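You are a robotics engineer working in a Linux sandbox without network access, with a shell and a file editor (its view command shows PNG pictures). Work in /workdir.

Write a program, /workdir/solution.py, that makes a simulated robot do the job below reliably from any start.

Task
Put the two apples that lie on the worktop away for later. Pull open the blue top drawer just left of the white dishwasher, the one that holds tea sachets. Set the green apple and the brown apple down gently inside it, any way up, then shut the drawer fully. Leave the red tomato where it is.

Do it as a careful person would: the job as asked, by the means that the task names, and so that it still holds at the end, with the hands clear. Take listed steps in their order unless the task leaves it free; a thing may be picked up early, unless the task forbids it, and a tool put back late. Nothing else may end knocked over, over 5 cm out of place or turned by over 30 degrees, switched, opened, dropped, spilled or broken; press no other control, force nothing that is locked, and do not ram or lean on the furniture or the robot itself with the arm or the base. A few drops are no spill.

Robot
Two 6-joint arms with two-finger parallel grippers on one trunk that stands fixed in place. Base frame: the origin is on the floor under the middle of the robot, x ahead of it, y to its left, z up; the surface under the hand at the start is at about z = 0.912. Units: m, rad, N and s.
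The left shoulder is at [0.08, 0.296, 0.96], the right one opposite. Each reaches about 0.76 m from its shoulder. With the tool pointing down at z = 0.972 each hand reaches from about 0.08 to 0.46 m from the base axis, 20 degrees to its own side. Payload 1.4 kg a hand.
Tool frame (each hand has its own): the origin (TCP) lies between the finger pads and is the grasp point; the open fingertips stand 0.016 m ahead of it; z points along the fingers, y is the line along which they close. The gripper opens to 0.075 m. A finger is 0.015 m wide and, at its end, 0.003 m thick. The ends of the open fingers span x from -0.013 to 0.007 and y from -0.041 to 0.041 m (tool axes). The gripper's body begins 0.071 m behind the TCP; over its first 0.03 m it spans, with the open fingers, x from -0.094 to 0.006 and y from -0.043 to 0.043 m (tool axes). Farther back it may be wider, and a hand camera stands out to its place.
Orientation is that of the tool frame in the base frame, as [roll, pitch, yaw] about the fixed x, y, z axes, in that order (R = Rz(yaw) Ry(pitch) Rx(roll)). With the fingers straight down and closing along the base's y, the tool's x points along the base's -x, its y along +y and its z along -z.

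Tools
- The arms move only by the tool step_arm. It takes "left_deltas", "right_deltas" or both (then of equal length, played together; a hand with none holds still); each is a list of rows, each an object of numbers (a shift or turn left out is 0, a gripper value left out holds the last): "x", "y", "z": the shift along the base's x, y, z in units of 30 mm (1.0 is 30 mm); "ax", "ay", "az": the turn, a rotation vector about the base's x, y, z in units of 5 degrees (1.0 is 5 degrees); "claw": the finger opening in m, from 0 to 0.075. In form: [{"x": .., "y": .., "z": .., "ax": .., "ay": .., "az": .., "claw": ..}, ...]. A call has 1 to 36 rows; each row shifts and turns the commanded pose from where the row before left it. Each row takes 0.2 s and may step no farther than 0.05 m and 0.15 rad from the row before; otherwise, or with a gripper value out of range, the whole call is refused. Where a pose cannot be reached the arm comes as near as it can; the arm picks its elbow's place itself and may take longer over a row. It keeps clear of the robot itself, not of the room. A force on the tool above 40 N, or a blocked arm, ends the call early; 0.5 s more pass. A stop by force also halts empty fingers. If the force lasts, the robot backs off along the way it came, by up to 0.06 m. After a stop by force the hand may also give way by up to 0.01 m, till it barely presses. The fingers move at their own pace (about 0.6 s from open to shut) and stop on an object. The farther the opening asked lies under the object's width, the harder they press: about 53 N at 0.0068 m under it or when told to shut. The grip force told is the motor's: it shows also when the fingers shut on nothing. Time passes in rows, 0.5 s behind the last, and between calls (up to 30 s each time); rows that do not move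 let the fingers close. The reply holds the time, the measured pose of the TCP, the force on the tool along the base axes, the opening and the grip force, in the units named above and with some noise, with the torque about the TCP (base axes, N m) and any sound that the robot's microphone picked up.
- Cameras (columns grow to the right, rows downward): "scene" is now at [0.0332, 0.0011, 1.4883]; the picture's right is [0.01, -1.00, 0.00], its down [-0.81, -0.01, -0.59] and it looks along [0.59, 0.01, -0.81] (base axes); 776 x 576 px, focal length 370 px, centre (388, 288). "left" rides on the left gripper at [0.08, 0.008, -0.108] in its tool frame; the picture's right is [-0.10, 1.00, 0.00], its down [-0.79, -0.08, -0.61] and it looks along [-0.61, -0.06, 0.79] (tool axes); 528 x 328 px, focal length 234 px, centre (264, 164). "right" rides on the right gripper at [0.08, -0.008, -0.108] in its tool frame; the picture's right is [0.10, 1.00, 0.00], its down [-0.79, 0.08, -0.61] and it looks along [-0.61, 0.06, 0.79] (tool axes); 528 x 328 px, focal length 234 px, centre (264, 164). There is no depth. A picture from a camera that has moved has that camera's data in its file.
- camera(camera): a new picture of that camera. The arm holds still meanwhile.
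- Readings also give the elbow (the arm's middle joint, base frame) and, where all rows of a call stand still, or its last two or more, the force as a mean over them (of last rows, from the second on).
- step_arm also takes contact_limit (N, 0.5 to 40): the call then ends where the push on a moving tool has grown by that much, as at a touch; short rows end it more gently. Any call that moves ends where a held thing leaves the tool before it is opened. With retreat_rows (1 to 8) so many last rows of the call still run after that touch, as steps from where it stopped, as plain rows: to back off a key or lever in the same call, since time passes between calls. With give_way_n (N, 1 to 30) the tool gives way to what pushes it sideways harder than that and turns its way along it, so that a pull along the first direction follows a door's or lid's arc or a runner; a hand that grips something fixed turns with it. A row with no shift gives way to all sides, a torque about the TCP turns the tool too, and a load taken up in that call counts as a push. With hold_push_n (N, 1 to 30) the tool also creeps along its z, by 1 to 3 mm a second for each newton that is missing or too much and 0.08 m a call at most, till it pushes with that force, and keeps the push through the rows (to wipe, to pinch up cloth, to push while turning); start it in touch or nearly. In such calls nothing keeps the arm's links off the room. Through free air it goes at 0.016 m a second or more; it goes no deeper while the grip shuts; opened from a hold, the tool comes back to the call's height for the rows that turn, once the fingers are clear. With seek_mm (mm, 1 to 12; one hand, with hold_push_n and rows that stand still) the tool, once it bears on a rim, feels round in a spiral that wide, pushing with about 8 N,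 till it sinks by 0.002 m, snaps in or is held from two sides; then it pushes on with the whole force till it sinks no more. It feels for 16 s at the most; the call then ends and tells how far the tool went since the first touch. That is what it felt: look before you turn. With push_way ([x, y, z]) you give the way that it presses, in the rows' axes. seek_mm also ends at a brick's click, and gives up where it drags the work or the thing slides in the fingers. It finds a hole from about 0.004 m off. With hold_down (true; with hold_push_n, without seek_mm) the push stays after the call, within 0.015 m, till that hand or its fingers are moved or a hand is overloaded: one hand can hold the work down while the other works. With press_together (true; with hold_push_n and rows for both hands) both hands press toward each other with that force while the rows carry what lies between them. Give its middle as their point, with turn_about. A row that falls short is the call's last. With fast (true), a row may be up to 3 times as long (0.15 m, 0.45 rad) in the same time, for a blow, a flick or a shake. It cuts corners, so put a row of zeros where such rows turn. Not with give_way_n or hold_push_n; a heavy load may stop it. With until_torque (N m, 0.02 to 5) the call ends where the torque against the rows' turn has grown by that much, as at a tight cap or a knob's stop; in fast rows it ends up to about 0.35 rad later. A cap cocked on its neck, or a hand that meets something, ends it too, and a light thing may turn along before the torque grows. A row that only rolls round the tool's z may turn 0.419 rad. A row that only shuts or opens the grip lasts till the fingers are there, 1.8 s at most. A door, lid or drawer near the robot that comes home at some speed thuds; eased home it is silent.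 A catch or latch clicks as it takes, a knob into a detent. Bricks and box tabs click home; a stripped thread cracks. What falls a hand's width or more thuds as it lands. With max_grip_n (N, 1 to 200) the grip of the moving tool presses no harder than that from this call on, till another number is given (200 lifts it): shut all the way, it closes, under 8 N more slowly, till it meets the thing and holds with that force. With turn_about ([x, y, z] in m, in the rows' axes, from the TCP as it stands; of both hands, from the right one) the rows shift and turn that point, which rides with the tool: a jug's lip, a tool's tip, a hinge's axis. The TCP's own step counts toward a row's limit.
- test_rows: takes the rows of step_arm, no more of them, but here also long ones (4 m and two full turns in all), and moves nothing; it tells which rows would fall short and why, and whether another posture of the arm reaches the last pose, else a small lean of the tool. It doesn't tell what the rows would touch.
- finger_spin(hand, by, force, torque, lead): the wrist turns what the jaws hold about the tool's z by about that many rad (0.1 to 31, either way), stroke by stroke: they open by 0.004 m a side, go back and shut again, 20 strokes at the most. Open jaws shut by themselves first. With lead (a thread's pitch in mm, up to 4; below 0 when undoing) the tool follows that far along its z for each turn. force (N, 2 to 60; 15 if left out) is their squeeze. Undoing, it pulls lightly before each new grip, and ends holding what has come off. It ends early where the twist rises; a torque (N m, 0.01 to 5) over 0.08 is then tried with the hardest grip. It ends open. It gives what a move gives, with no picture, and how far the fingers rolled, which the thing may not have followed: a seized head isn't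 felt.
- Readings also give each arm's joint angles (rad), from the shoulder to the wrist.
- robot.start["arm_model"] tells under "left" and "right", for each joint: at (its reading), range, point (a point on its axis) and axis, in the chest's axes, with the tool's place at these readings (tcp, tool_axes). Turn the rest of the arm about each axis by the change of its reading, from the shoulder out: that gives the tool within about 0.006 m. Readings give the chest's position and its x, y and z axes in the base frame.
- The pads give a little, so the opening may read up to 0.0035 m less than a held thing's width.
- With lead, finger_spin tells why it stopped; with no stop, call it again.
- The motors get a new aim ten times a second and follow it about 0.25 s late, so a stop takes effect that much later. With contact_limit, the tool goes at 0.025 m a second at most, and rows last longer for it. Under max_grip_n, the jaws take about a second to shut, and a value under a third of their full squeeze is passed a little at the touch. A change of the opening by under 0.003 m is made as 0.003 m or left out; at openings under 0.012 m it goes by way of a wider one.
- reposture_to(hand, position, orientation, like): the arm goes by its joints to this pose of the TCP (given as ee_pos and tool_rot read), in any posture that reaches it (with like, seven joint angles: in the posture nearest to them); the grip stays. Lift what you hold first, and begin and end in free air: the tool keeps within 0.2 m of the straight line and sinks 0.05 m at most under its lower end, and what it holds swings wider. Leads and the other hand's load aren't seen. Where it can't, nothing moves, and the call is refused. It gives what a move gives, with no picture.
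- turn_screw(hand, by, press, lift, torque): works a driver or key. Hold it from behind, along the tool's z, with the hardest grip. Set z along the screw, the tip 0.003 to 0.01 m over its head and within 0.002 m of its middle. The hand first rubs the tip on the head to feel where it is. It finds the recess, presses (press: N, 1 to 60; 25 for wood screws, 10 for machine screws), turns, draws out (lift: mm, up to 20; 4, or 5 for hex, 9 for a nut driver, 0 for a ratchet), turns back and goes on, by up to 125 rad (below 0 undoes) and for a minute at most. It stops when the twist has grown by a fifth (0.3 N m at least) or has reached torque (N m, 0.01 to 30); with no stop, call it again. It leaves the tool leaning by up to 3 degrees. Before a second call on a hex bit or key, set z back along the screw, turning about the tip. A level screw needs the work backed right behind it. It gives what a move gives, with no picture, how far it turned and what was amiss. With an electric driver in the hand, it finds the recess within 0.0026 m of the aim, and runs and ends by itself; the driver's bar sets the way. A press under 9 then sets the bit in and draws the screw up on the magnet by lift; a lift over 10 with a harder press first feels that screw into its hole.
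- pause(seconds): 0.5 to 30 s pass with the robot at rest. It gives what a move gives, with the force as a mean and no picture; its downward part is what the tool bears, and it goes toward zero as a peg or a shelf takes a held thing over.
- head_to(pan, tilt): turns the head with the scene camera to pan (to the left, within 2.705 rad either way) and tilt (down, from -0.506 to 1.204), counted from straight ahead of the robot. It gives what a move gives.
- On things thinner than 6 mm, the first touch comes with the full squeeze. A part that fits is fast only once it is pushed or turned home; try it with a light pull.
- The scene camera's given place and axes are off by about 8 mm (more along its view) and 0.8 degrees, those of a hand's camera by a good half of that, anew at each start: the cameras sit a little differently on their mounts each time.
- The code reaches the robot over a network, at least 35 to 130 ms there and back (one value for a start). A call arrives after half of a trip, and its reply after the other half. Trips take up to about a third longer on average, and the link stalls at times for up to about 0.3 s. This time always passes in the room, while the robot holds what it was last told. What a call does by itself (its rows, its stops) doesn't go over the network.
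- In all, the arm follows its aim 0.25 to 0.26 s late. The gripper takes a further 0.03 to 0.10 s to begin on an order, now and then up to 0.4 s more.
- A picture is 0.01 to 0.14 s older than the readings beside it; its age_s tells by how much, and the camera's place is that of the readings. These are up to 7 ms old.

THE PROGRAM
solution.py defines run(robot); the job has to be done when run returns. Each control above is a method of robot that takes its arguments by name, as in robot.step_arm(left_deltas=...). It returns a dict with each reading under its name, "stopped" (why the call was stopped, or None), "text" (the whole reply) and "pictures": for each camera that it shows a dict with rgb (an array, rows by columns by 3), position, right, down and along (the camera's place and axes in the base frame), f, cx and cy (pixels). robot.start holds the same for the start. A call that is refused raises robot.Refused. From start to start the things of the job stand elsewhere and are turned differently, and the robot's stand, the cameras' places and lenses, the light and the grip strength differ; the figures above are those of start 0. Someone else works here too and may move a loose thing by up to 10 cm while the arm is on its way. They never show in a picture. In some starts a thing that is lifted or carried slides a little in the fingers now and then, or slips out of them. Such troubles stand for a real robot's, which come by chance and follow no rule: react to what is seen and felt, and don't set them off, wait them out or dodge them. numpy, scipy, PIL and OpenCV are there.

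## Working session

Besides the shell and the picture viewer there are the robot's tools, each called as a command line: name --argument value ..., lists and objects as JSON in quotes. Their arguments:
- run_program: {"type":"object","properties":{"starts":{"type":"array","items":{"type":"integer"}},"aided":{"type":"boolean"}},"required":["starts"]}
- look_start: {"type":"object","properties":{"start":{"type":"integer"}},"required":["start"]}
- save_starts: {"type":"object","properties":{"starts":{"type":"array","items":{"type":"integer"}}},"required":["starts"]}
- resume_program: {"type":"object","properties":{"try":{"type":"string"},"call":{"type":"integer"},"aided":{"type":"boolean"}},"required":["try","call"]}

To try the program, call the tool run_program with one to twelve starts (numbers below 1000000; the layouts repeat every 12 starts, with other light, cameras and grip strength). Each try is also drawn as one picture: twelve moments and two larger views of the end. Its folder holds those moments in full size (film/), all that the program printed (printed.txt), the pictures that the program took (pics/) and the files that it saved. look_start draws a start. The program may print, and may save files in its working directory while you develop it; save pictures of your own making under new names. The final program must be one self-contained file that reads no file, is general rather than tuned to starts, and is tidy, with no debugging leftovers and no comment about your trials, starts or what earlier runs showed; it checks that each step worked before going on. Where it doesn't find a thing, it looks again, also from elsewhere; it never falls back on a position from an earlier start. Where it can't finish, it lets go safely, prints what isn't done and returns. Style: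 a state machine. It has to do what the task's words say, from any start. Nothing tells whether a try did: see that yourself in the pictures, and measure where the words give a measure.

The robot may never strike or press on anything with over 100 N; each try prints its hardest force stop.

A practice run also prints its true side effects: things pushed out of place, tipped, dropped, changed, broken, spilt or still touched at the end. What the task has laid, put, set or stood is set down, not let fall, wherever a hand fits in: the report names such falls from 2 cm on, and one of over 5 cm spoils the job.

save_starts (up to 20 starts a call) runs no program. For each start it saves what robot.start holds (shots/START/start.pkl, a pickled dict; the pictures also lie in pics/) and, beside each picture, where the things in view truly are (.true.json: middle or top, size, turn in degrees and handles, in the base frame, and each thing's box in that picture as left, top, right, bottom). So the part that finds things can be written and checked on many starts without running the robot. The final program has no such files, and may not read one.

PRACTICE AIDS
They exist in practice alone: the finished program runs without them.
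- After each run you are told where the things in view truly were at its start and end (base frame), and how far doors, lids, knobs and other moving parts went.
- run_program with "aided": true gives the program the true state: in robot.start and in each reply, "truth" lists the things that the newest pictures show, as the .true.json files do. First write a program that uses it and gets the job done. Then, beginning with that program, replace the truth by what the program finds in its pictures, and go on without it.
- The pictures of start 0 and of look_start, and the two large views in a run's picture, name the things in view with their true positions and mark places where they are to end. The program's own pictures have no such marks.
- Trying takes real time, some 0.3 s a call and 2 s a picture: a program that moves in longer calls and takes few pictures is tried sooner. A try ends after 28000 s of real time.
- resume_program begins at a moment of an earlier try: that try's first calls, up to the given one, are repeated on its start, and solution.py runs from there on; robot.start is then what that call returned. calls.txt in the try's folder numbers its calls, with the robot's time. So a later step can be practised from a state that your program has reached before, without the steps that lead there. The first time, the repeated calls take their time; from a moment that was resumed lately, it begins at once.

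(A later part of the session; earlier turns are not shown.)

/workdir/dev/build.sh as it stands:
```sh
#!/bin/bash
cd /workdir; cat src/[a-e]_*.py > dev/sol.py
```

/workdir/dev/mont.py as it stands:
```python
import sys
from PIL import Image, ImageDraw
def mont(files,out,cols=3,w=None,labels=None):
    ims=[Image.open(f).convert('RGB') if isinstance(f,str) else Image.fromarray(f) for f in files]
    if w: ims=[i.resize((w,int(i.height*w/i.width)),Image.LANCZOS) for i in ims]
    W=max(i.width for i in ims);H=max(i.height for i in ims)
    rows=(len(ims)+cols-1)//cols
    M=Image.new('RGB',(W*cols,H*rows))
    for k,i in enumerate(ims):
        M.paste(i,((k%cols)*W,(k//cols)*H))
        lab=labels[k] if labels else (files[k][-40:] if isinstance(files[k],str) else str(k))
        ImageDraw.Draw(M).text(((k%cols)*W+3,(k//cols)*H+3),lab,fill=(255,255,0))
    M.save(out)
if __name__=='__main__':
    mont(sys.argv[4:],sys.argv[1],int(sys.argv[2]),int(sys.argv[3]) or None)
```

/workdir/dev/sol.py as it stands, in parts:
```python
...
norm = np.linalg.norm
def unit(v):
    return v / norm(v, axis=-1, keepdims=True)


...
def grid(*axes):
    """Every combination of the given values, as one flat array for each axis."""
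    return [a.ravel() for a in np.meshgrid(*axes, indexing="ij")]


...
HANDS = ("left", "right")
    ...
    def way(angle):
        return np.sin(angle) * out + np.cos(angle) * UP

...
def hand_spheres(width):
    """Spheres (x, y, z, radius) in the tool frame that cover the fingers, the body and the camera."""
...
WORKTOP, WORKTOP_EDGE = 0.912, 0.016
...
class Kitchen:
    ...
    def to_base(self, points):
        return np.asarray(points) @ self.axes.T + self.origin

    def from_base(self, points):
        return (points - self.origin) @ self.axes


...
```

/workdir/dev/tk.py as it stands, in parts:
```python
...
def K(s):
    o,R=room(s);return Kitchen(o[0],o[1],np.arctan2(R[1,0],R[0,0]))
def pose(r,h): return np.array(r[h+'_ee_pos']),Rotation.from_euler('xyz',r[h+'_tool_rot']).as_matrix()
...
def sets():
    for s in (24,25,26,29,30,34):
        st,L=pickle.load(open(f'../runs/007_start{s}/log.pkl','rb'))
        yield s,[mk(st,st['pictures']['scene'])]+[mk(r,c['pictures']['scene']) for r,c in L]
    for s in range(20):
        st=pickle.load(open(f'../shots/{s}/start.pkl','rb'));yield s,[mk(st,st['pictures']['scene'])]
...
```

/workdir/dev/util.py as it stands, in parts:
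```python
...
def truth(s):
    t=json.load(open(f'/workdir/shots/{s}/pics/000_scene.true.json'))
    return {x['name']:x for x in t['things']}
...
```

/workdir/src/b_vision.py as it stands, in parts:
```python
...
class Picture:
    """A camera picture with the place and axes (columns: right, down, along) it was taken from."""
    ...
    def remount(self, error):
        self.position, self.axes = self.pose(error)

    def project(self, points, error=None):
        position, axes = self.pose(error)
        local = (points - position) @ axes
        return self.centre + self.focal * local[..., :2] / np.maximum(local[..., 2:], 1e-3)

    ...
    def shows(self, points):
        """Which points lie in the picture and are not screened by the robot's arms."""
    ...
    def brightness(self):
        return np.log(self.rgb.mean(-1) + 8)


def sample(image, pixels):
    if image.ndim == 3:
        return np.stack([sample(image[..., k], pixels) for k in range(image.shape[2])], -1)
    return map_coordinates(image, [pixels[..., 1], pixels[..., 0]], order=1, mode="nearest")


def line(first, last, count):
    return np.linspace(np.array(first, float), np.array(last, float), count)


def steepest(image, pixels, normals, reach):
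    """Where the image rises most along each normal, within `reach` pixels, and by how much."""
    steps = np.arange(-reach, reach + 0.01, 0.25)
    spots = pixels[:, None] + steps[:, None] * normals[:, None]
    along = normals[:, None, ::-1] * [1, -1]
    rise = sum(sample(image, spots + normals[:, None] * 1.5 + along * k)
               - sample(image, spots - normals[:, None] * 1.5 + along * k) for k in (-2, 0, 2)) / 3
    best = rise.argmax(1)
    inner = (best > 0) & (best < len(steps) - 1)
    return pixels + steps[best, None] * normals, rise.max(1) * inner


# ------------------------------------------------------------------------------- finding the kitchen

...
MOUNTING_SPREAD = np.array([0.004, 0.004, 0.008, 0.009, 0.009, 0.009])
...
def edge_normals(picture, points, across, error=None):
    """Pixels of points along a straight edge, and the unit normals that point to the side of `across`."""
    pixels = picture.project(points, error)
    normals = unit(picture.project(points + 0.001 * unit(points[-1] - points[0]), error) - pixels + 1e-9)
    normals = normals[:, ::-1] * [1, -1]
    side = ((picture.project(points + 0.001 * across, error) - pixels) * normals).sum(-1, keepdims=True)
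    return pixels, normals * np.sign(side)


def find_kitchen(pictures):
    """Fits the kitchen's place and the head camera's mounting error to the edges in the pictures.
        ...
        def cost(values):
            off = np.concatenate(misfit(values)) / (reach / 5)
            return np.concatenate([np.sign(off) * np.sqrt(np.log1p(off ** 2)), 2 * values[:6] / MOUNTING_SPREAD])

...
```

View /workdir/dev/m1.png

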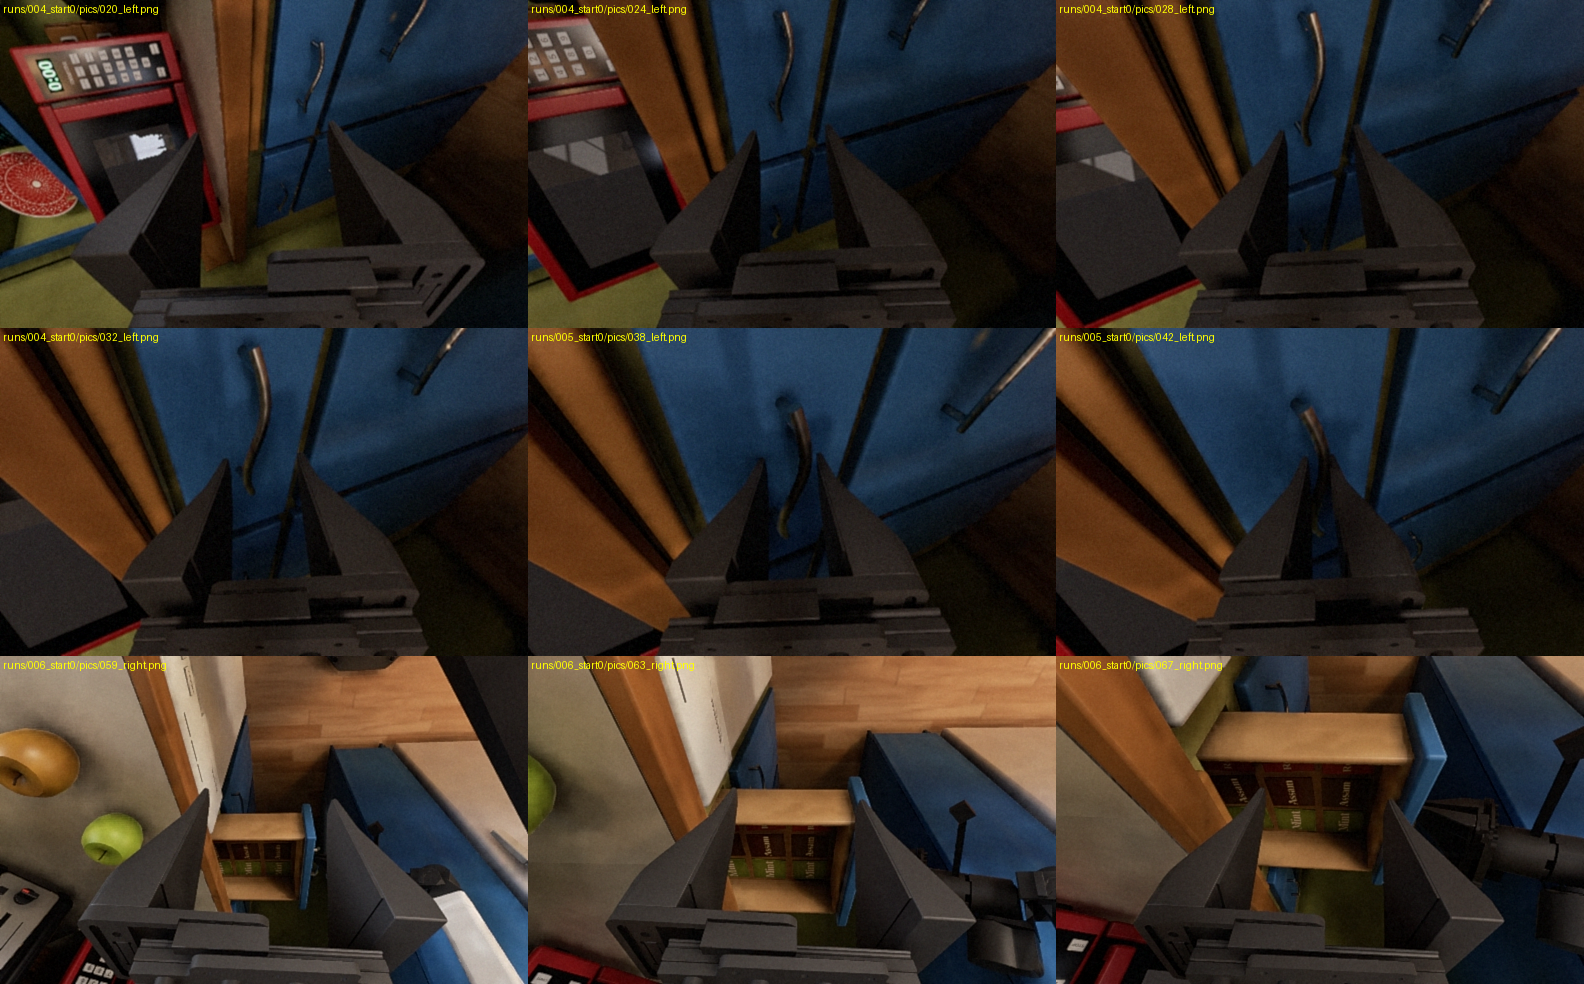

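```bash
cd /workdir/dev; cat > t3.py <<'E'
from tk import *
ims=[]
for s,P in sets():
    T=truth(s%12);k,err,sh=find_kitchen(P[:1] if s<20 else P);p=P[0];p.remount(err)
    d,l=grid(np.arange(0.06,0.45,0.02),np.arange(-0.72,-0.15,0.02));W=k.to_base(np.stack([d,l,0*d+WORKTOP],-1));W=W[p.shows(W)]
    w=np.median(sample(p.rgb,p.project(W)),0);out=[]
    for n in ('greening apple','russet apple','plum tomato'):
        if n not in T: continue
        c=np.array(T[n].get('middle',T[n].get('position',None)));
        if not p.shows(c[None])[0]: out.append('hidden');continue
        u=p.project(c);o=np.stack(grid(np.arange(-7,8.),np.arange(-7,8.)),-1)
        m=np.median(sample(p.rgb,u+o),0);q=np.log((m+6)/(w+6));out.append(np.array([q[0]-q[1],(q[0]+q[1])/2-q[2],q.mean()]).round(2))
        if s<12 and n!='plum tomato':
            u=u.astype(int);ims.append(cv2.resize(np.pad(p.rgb,((40,40),(40,40),(0,0)))[u[1]+8:u[1]+72,u[0]+8:u[0]+72].astype('u1'),None,fx=3,fy=3,interpolation=cv2.INTER_CUBIC))
    E=k.to_base(line((0.022,-0.6,WORKTOP-0.004),(0.022,-0.2,WORKTOP-0.004),20));q=np.log((np.median(sample(p.rgb,p.project(E)),0)+6)/(w+6))
    print(s,w.round(),*out,np.array([q[0]-q[1],(q[0]+q[1])/2-q[2],q.mean()]).round(2))
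mont(ims,'m1.png',8)
print(truth(0)['greening apple'])
for s in range(12): print(s,[ (K(s).from_base(np.array(truth(s)[n]['middle']))[:2].round(2).tolist(),truth(s)[n]['size']) for n in ('greening apple','russet apple','plum tomato') if n in truth(s)])
E
python3 t3.py
```

```text
Traceback (most recent call last):
  File "/workdir/dev/t3.py", line 10, in <module>
    if not p.shows(c[None])[0]: out.append('hidden');continue
           ~~~~~~~^^^^^^^^^
  File "/workdir/dev/sol.py", line 246, in shows
    ways, far = unit(points - self.position), norm(points - self.position, axis=-1, keepdims=True)
                     ~~~~~~~^~~~~~~~~~~~~~~
TypeError: unsupported operand type(s) for -: 'NoneType' and 'float'
```

View /workdir/dev/m1.png

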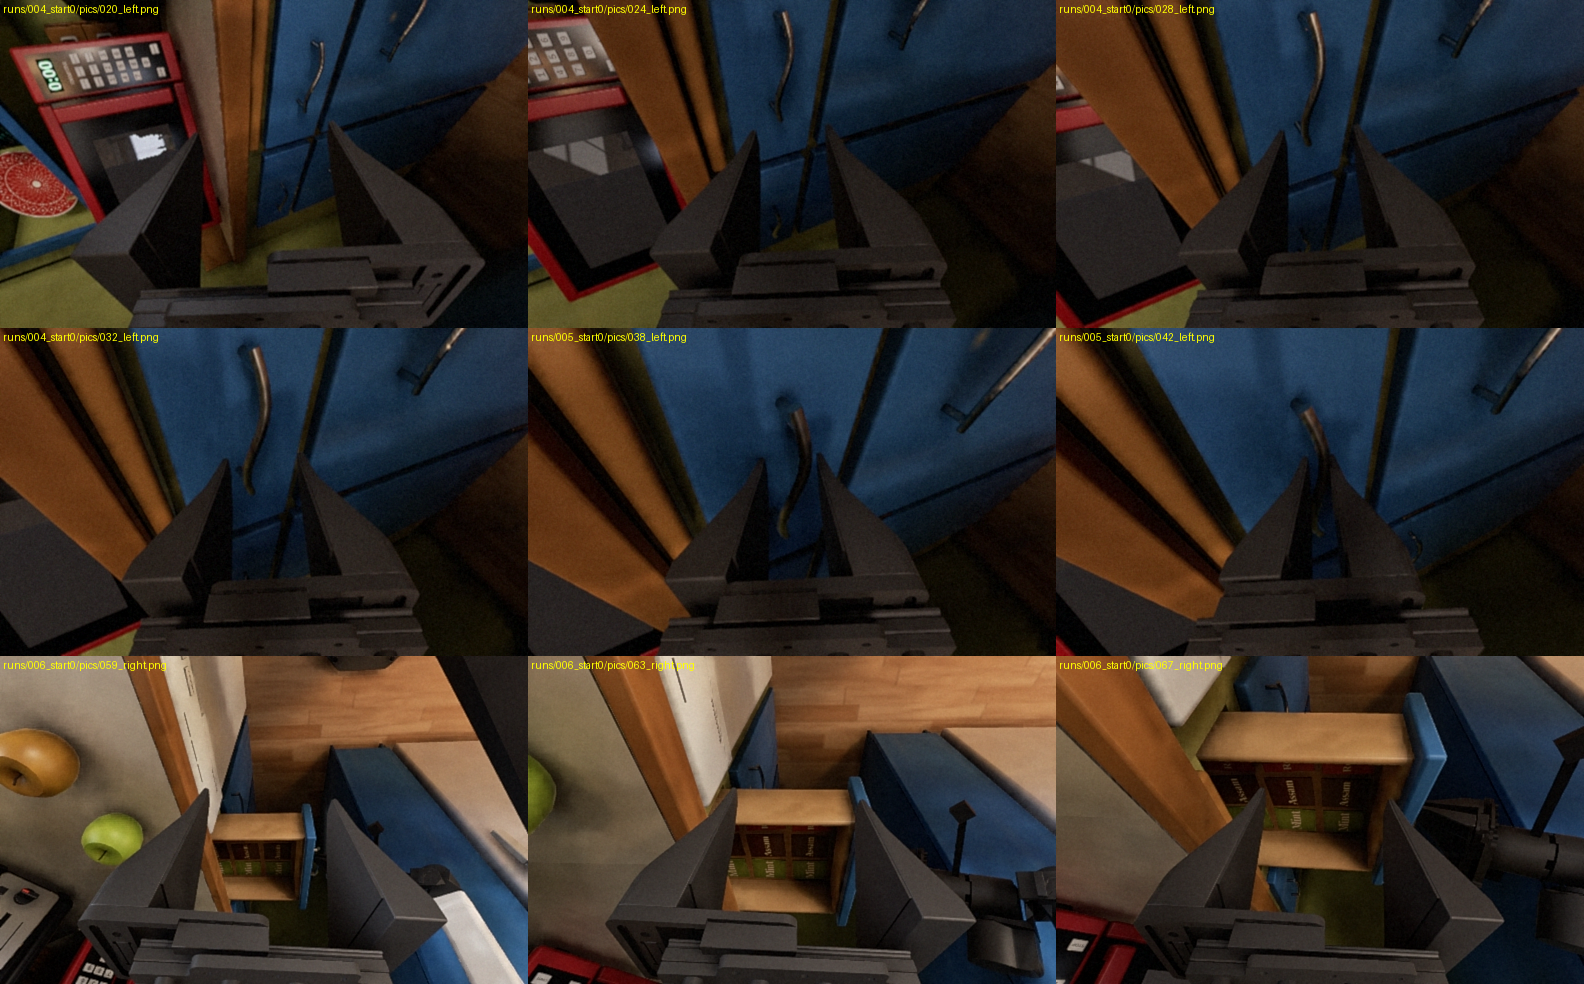

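```bash
cd /workdir/dev; python3 -c "
from util import *
print(truth(0)['greening apple'])"; sed -i "s/T\[n\].get('middle',T\[n\].get('position',None))/T[n]['centre' if 'centre' in T[n] else 'center']/; s/\['middle'\]/['centre' if 'centre' in truth(s)[n] else 'center']/" t3.py; python3 t3.py
```

```text
{'name': 'greening apple', 'centre': [0.568, -0.22, 0.94], 'size': [0.065, 0.066, 0.056], 'yaw': -19.0, 'tilt': 0, 'foot_top_z': [0.912, 0.968], 'box': [491, 211, 526, 246]}
24 [196. 177. 157.] [-0.14  0.8  -0.45] [ 0.3   0.81 -0.68] [ 1.06  0.76 -0.81] [ 0.32  0.53 -0.48]
25 [190. 184. 176.] [-0.1   0.8  -0.52] [ 0.34  0.85 -0.8 ] hidden [ 0.28  0.47 -0.38]
26 [145. 134. 120.] [-0.12  0.77 -0.25] [ 0.29  0.8  -0.49] [ 1.22  0.94 -0.68] [ 0.29  0.55 -0.59]
29 [146. 133. 109.] [-0.1   0.69 -0.32] [ 0.27  0.58 -0.56] [ 0.27  0.38 -0.22]
30 [161. 151. 138.] hidden hidden [ 0.38  0.57 -0.58]
34 [141. 118.  89.] [-0.19  0.6  -0.03] [ 0.17  0.46 -0.18] [ 0.28  0.42 -0.27]
0 [137. 116.  89.] [-0.19  0.65 -0.03] [ 0.27  0.82 -0.39] [ 1.51  1.21 -0.94] [ 0.33  0.48 -0.44]
1 [128. 123. 108.] [-0.23  0.55 -0.05] [ 0.19  0.55 -0.1 ] hidden [ 0.31  0.5  -0.44]
2 [126. 114.  97.] [-0.15  0.62  0.06] [ 0.27  0.71 -0.28] hidden [ 0.31  0.51 -0.35]
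3 [122. 114.  91.] [-0.16  0.7  -0.12] [ 0.25  0.68 -0.36] [ 1.16  0.78 -0.64] [ 0.32  0.5  -0.41]
4 [103.  88.  68.] [-0.18  0.66  0.01] [ 0.25  0.68 -0.34] [ 1.11  0.62 -0.44] [ 0.37  0.6  -0.4 ]
5 [161. 154. 139.] [-0.1   0.69 -0.29] [ 0.31  0.69 -0.68] [ 0.35  0.56 -0.53]
6 [167. 156. 140.] hidden hidden [ 0.25  0.42 -0.34]
7 [188. 172. 150.] [-0.1   0.71 -0.35] [ 0.26  0.56 -0.46] [ 1.14  0.83 -0.84] [ 0.29  0.45 -0.31]
8 [157. 155. 140.] [-0.11  0.62 -0.15] hidden [ 0.4   0.02 -0.23] [ 0.29  0.41 -0.26]
9 [164. 151. 133.] [-0.12  0.82 -0.52] [ 0.31  0.72 -0.74] [ 1.09  0.75 -0.84] [ 0.29  0.49 -0.39]
10 [168. 164. 160.] [-0.13  0.83 -0.49] [ 0.28  0.76 -0.67] [ 0.35  0.54 -0.52]
11 [139. 133. 124.] [-0.13  0.78 -0.21] [ 0.27  0.79 -0.46] [ 0.93  0.75 -0.7 ] [ 0.33  0.55 -0.42]
12 [157. 143. 130.] [-0.17  0.9  -0.56] [ 0.33  0.94 -0.93] [ 0.91  0.7  -0.89] [ 0.33  0.57 -0.57]
13 [124. 109.  88.] [-0.21  0.55 -0.01] [ 0.25  0.73 -0.22] hidden [ 0.32  0.48 -0.37]
14 [113. 103.  91.] [-0.16  0.66 -0.  ] [ 0.24  0.7  -0.23] hidden [ 0.19  0.53 -0.47]
15 [177. 164. 150.] [-0.11  0.72 -0.28] [ 0.24  0.68 -0.44] [ 0.88  0.6  -0.54] [ 0.31  0.48 -0.41]
16 [132. 114.  91.] [-0.18  0.53  0.1 ] [ 0.2   0.49 -0.09] [ 0.11 -0.19 -0.11] [ 0.31  0.55 -0.39]
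17 [167. 155. 147.] [-0.09  0.74 -0.39] [ 0.31  0.72 -0.77] [ 0.35  0.5  -0.52]
18 [128. 111.  89.] hidden hidden [ 0.36  0.65 -0.54]
19 [147. 127. 103.] [-0.17  0.65 -0.1 ] [ 0.21  0.47 -0.21] [ 1.16  0.76 -0.69] [ 0.26  0.35 -0.06]
{'name': 'greening apple', 'centre': [0.568, -0.22, 0.94], 'size': [0.065, 0.066, 0.056], 'yaw': -19.0, 'tilt': 0, 'foot_top_z': [0.912, 0.968], 'box': [491, 211, 526, 246]}
0 [([0.12, -0.25], [0.065, 0.066, 0.056]), ([0.14, -0.36], [0.065, 0.066, 0.056]), ([0.31, -0.36], [0.044, 0.066, 0.043])]
1 [([0.22, -0.46], [0.065, 0.066, 0.056]), ([0.16, -0.63], [0.065, 0.066, 0.056]), ([0.31, -0.62], [0.044, 0.066, 0.043])]
2 [([0.08, -0.23], [0.065, 0.066, 0.056]), ([0.14, -0.37], [0.065, 0.066, 0.056]), ([0.31, -0.39], [0.044, 0.066, 0.043])]
3 [([0.07, -0.33], [0.065, 0.066, 0.056]), ([0.15, -0.43], [0.065, 0.066, 0.056]), ([0.36, -0.43], [0.044, 0.066, 0.043])]
4 [([0.08, -0.42], [0.065, 0.066, 0.056]), ([0.1, -0.61], [0.065, 0.066, 0.056]), ([0.31, -0.57], [0.044, 0.066, 0.043])]
5 [([0.11, -0.41], [0.065, 0.066, 0.056]), ([0.18, -0.59], [0.065, 0.066, 0.056])]
6 [([0.08, -0.49], [0.065, 0.066, 0.056]), ([0.31, -0.63], [0.044, 0.066, 0.043])]
7 [([0.14, -0.25], [0.065, 0.066, 0.056]), ([0.2, -0.55], [0.065, 0.066, 0.056]), ([0.37, -0.43], [0.044, 0.066, 0.043])]
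8 [([0.22, -0.34], [0.065, 0.066, 0.056]), ([0.11, -0.65], [0.065, 0.066, 0.056]), ([0.31, -0.57], [0.044, 0.066, 0.043])]
9 [([0.15, -0.23], [0.065, 0.066, 0.056]), ([0.16, -0.52], [0.065, 0.066, 0.056]), ([0.35, -0.43], [0.044, 0.066, 0.043])]
10 [([0.11, -0.27], [0.065, 0.066, 0.056]), ([0.21, -0.47], [0.065, 0.066, 0.056])]
11 [([0.27, -0.26], [0.065, 0.066, 0.056]), ([0.26, -0.43], [0.065, 0.066, 0.056]), ([0.34, -0.43], [0.044, 0.066, 0.043])]
```

View /workdir/dev/m1.png

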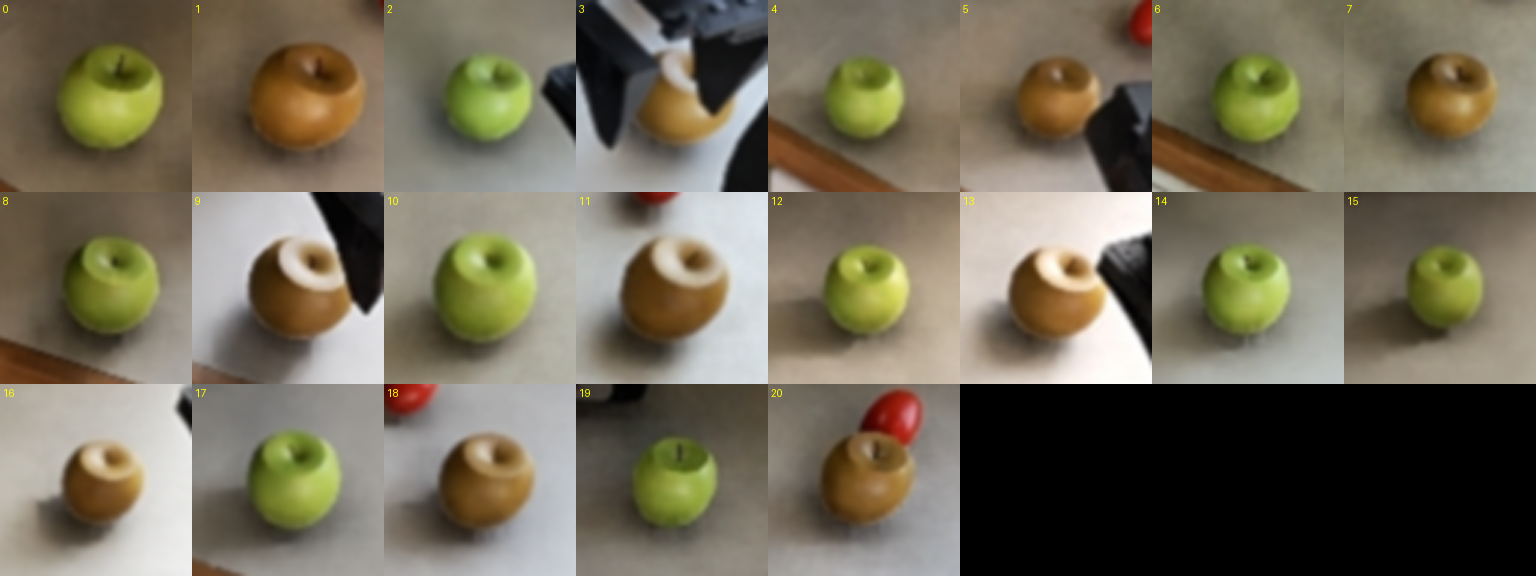

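```bash
cd /workdir; python3 dev/mont.py dev/m2.png 3 620 shots/{5,6,2,8}/pics/000_scene.png runs/006_start0/pics/053_scene.png runs/007_start29/pics/002_scene.png; cat shots/5/pics/000_scene.true.json | python3 -c "
import json,sys
print([ (t['name'],t.get('centre')) for t in json.load(sys.stdin)['things']])"
```

```text
[('toaster drawer', [0.601, 0.496, 0.771]), ('greening apple', [0.503, 0.087, 0.94]), ('russet apple', [0.571, -0.092, 0.94]), ('dishwasher start button', [0.404, -0.13, 0.806]), ('dishwasher cancel button', [0.404, -0.065, 0.806]), ('dishwasher quick button', [0.404, 0.015, 0.806]), ('pull-out pantry', [-0.105, 0.79, 0.806]), ('dishwasher normal button', [0.404, 0.055, 0.806]), ('dishwasher heavy button', [0.404, 0.095, 0.806]), ('microwave door', [0.556, 0.753, 1.054])]
```

View /workdir/dev/m2.png

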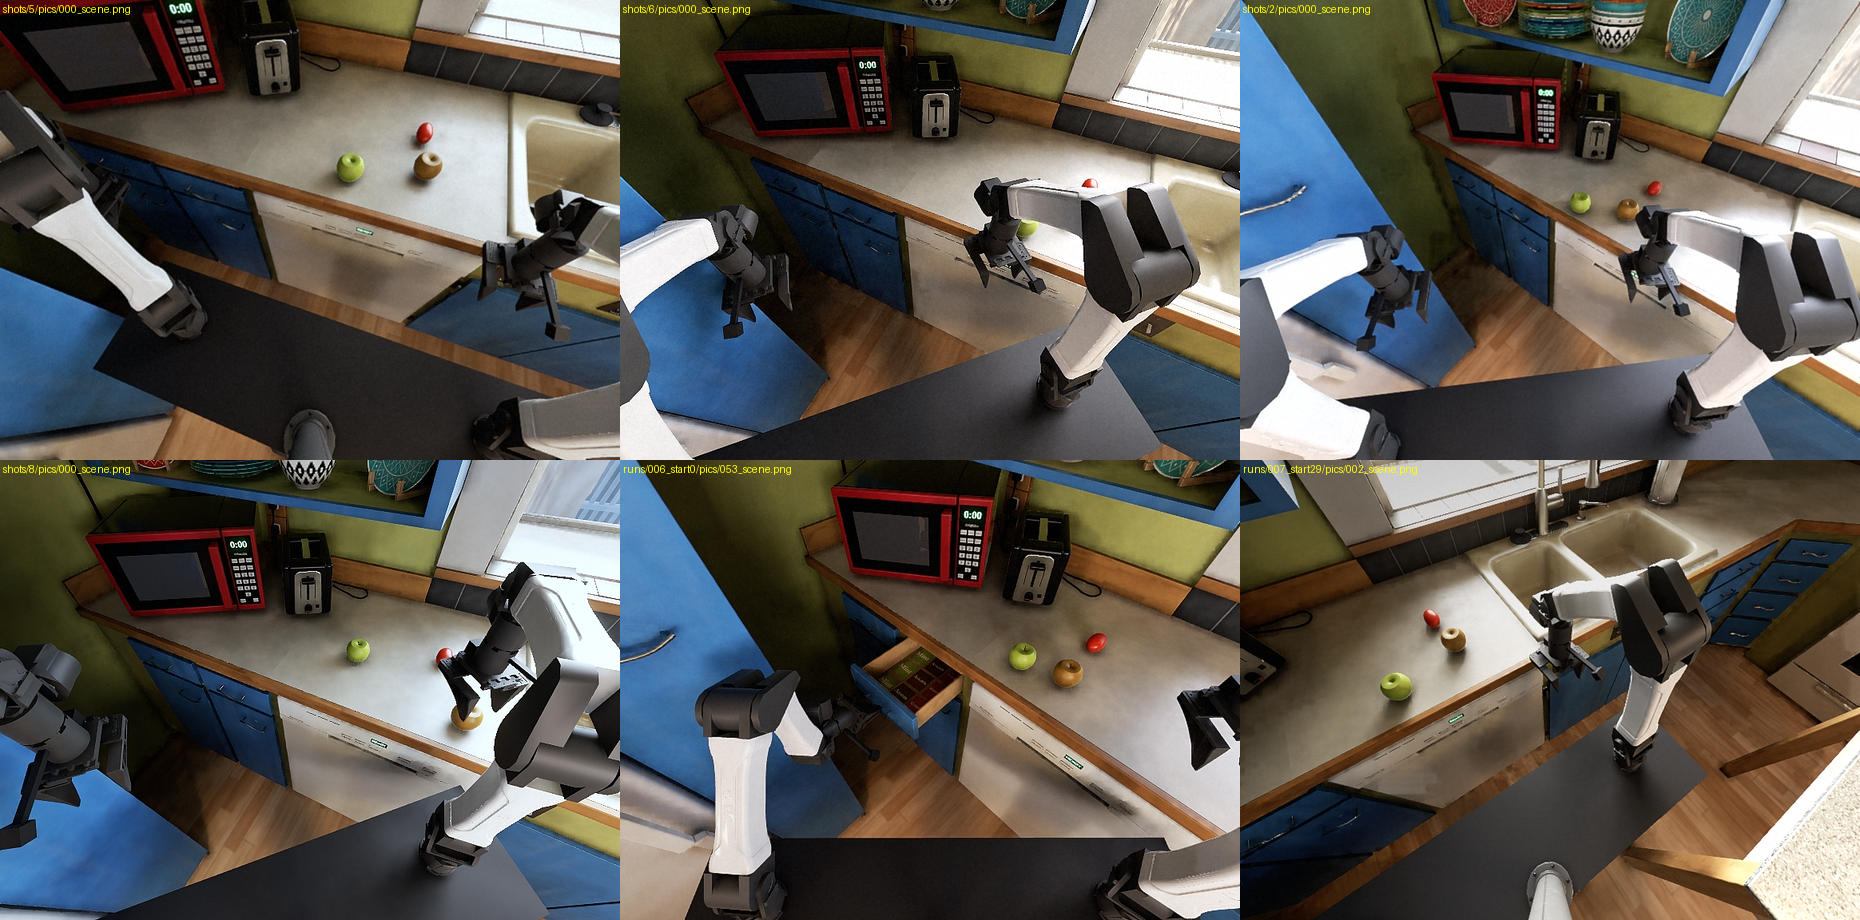

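```bash
cd /workdir/dev; cat > t4.py <<'E'
from tk import *
ims=[]
for s,h in ((0,'right'),(1,'right'),(4,'right'),(5,'left'),(7,'right'),(9,'left')):
    st=pickle.load(open(f'../shots/{s}/start.pkl','rb'));p=Picture(st['pictures'][h]);t,R=pose(st,h)
    if s in(0,5):print(h,(p.position-t)@R,R.T@p.axes,st[h+'_width'])
    im=cv2.resize((255*(p.rgb/255)**0.6).astype('u1'),None,fx=2,fy=2,interpolation=cv2.INTER_CUBIC)
    for x,y,z,r in hand_spheres(0.075)[:36]:
        u=p.project(t+R@[x,y,z]);cv2.circle(im,tuple((u*2+.5).round().astype(int)),2,(255,0,255),-1)
    ims.append(im[200:620,130:930])
mont(ims,'m1.png',2)
E
python3 t4.py
```

```text
right [ 0.0792 -0.0083 -0.1081] [[ 0.0981 -0.788  -0.6078]
 [ 0.9952  0.0766  0.0613]
 [-0.0018 -0.6108  0.7917]] 0.075
left [ 0.0803  0.008  -0.1079] [[-0.0977 -0.787  -0.6091]
 [ 0.9952 -0.0769 -0.0603]
 [ 0.0007 -0.6121  0.7908]] 0.075
```

View /workdir/dev/m1.png

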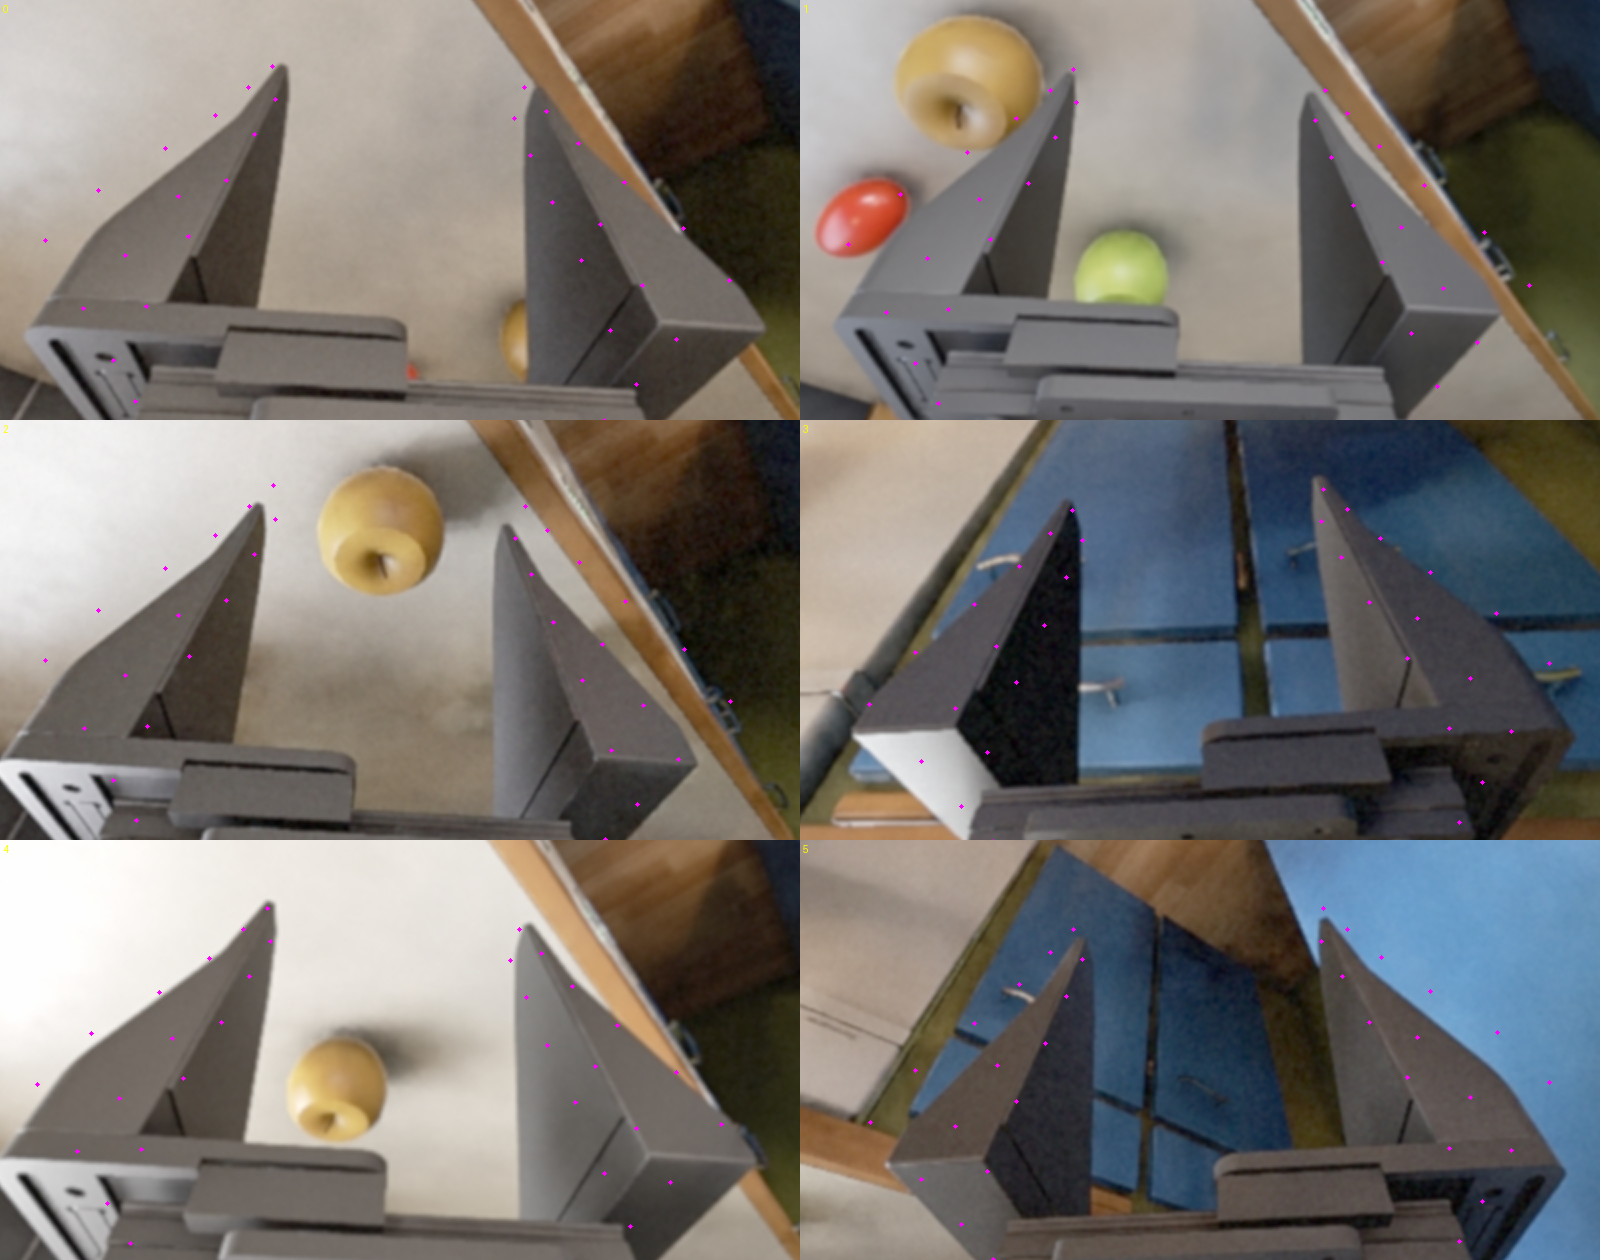

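```bash
cd /workdir; python3 - <<'E'
s=open('src/b_vision.py').read()
a=s.index('def steepest(');b=s.index('# ------------------------------------------------------------------------------- finding the kitchen')
new='''def rise_across(image, pixels, normals):
    """How much an image rises along the normals; of a colour image, how much it changes either way."""
    along = normals[..., ::-1] * [1, -1]
    rise = sum(sample(image, pixels + 1.5 * normals + k * along) - sample(image, pixels - 1.5 * normals + k * along)
               for k in (-2, 0, 2)) / 3
    return norm(rise, axis=-1) if image.ndim == 3 else rise


def steepest(image, pixels, normals, reach):
    """Where the image rises most along each normal, within `reach` pixels, and by how much."""
    steps = np.arange(-reach, reach + 0.01, 0.25)
    rise = rise_across(image, pixels[:, None] + steps[:, None] * normals[:, None], normals[:, None])
    best = rise.argmax(1)
    inner = (best > 0) & (best < len(steps) - 1)
    return pixels + steps[best, None] * normals, rise.max(1) * inner


def curve_normals(pixels):
    return unit(np.gradient(pixels, axis=-2) + 1e-9)[..., ::-1] * [1, -1]


def tolerant(misfit):
    """Misfits reshaped so that a least-squares fit pays little heed to the large ones."""
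    return np.sign(misfit) * np.sqrt(np.log1p(misfit ** 2))


'''
s=s[:a]+new+s[b:]
s=s.replace('''            off = np.concatenate(misfit(values)) / (reach / 5)
            return np.concatenate([np.sign(off) * np.sqrt(np.log1p(off ** 2)), 2 * values[:6] / MOUNTING_SPREAD])''','''            off = np.concatenate(misfit(values)) / (reach / 5)
            return np.concatenate([tolerant(off), 2 * values[:6] / MOUNTING_SPREAD])''')
s=s.replace('''    normals = unit(picture.project(points + 0.001 * unit(points[-1] - points[0]), error) - pixels + 1e-9)
    normals = normals[:, ::-1] * [1, -1]
''','''    normals = curve_normals(pixels)
''')
s=s.replace('''        return np.log(self.rgb.mean(-1) + 8)
''','''        return np.log(self.rgb.mean(-1) + 8)

    def colours(self):
        return np.log(self.rgb + 8)
''')
open('src/b_vision.py','w').write(s)
E
cat > src/c_things.py <<'E'


# ------------------------------------------------------------------- a hand camera's mounting error

# The two outline curves of a finger as its hand's camera sees them (tool frame, y counted from the pad).
FINGER_OUTLINE = (
    ((-0.008, 0.0, 0.012), (-0.012, 0.0, 0.005), (-0.019, 0.0, -0.008), (-0.026, 0.0, -0.02)),
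    ((0.006, 0.004, 0.012), (0.006, 0.007, 0.002), (0.006, 0.012, -0.012), (0.006, 0.019, -0.026)),
)


def finger_curves(width):
    """The four outline curves of a hand's fingers in its tool frame."""
    curves = np.array([np.vstack([line(a, b, 6)[:-1] for a, b in zip(corners, corners[1:])])
                       for corners in FINGER_OUTLINE]) + [0, width / 2, 0]
    return np.vstack([curves, curves * [1, -1, 1]])


def hand_mounting(picture, tcp, axes, width):
    """Fits a hand camera's mounting error to the outline of the fingers; also gives the share that fits."""
    curves = tcp + finger_curves(width) @ axes.T
    image = picture.colours()
    pixels = picture.project(curves)
    shifts = np.stack(grid(np.arange(-18, 19.0), np.arange(-18, 19.0)), -1)
    rise = rise_across(image, pixels + shifts[:, None, None], curve_normals(pixels))
    shift = shifts[np.minimum(rise, 0.5).mean((1, 2)).argmax()]
    error = np.concatenate([-shift * 0.13 / picture.focal, np.zeros(4)])
    for reach in (6, 3, 2):
        pixels = picture.project(curves, error)
        normals = curve_normals(pixels).reshape(-1, 2)
        found, rise = steepest(image, pixels.reshape(-1, 2), normals, reach)
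        good = rise > 0.1

        def misfit(values):
            return ((picture.project(curves.reshape(-1, 3), values) - found) * normals).sum(-1)[good]

        error = least_squares(lambda v: np.concatenate([tolerant(misfit(v) * 4 / reach), 2.5 * v / MOUNTING_SPREAD]),
                              error, x_scale=0.01, max_nfev=25).x
    return error, (abs(misfit(error)) < 0.8).sum() / len(good)
E
dev/build.sh; cd dev; cat > t4.py <<'E'
from tk import *
import sol
D=[]
for s in range(20):
  st=pickle.load(open(f'../shots/{s}/start.pkl','rb'))
  for h in HANDS: D.append((s,h,Picture(st['pictures'][h]),*pose(st,h),st[h+'_width']))
O=np.array(sol.FINGER_OUTLINE)
for it in range(5):
    sol.FINGER_OUTLINE=O;M=[];E=[]
    for s,h,p,t,R,w in D:
        e,sh=hand_mounting(p,t,R,w);c=t+finger_curves(w)@R.T;u=p.project(c,e);n=curve_normals(u).reshape(-1,2)
        f,r=steepest(p.colours(),u.reshape(-1,2),n,4 if it<2 else 2);E.append(np.r_[e,sh]);M.append((p,t,R,w,f,n,r>0.12))
    E=np.array(E);print(E.mean(0),E.std(0),np.sort(E[:,6])[:6])
    def mkO(v):
        o=O.copy();o[0,:,0]+=v[:4];o[1,:,1]+=v[4:8];return o
    def cost(v):
        sol.FINGER_OUTLINE=mkO(v);e=v[8:14]
        out=[tolerant(((p.project(t+finger_curves(w).reshape(-1,3)@R.T,E[i,:6]+e)-f)*n).sum(-1)[g]) for i,(p,t,R,w,f,n,g) in enumerate(M)]
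        return np.concatenate(out+[(2.5*(E[:,:6]+e)/MOUNTING_SPREAD).ravel()])
    v=least_squares(cost,np.zeros(14),x_scale=0.01).x;O=mkO(v)
print(O.round(4).tolist());sol.FINGER_OUTLINE=O
ims=[]
for s,h,p,t,R,w in D[:16]:
    e,sh=hand_mounting(p,t,R,w)
    im=cv2.resize((255*(p.rgb/255)**0.6).astype('u1'),None,fx=2,fy=2,interpolation=cv2.INTER_CUBIC)
    for u in p.project(t+finger_curves(w).reshape(-1,3)@R.T,e): cv2.circle(im,tuple((u*2+.5).round().astype(int)),1,(255,0,255),-1)
    ims.append(im[220:500,260:800])
mont(ims,'m1.png',4,450)
E
python3 t4.py
```

```text
[-0.0002 -0.0027 -0.0023 -0.0007 -0.      0.0004  0.5742] [0.002  0.0027 0.0042 0.0016 0.0017 0.0023 0.1037] [0.2167 0.2333 0.4167 0.45   0.4833 0.5   ]
[-0.0003 -0.0017 -0.0011 -0.0012 -0.      0.0009  0.7996] [0.0019 0.0023 0.0048 0.0019 0.0019 0.0044 0.1228] [0.4167 0.6167 0.6167 0.6167 0.6667 0.6667]
[-0.0003 -0.0003 -0.0011 -0.0005 -0.0001  0.0003  0.8883] [0.002  0.0023 0.005  0.002  0.0022 0.0042 0.1222] [0.4833 0.6333 0.6667 0.6667 0.7167 0.7333]
[-0.0002  0.     -0.0005 -0.0002  0.      0.0003  0.9046] [0.002  0.0023 0.0049 0.002  0.0023 0.004  0.1163] [0.4833 0.6333 0.6833 0.7    0.75   0.7833]
[-0.0002  0.0002  0.0004 -0.0004  0.0002  0.0004  0.9054] [0.002  0.0023 0.005  0.0021 0.0023 0.0037 0.1098] [0.4833 0.7    0.7333 0.75   0.7833 0.7833]
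[[[-0.0092, 0.0, 0.012], [-0.0156, 0.0, 0.005], [-0.0249, 0.0, -0.008], [-0.0325, 0.0, -0.02]], [[0.006, 0.0023, 0.012], [0.006, 0.0042, 0.002], [0.006, 0.0068, -0.012], [0.006, 0.0125, -0.026]]]
```

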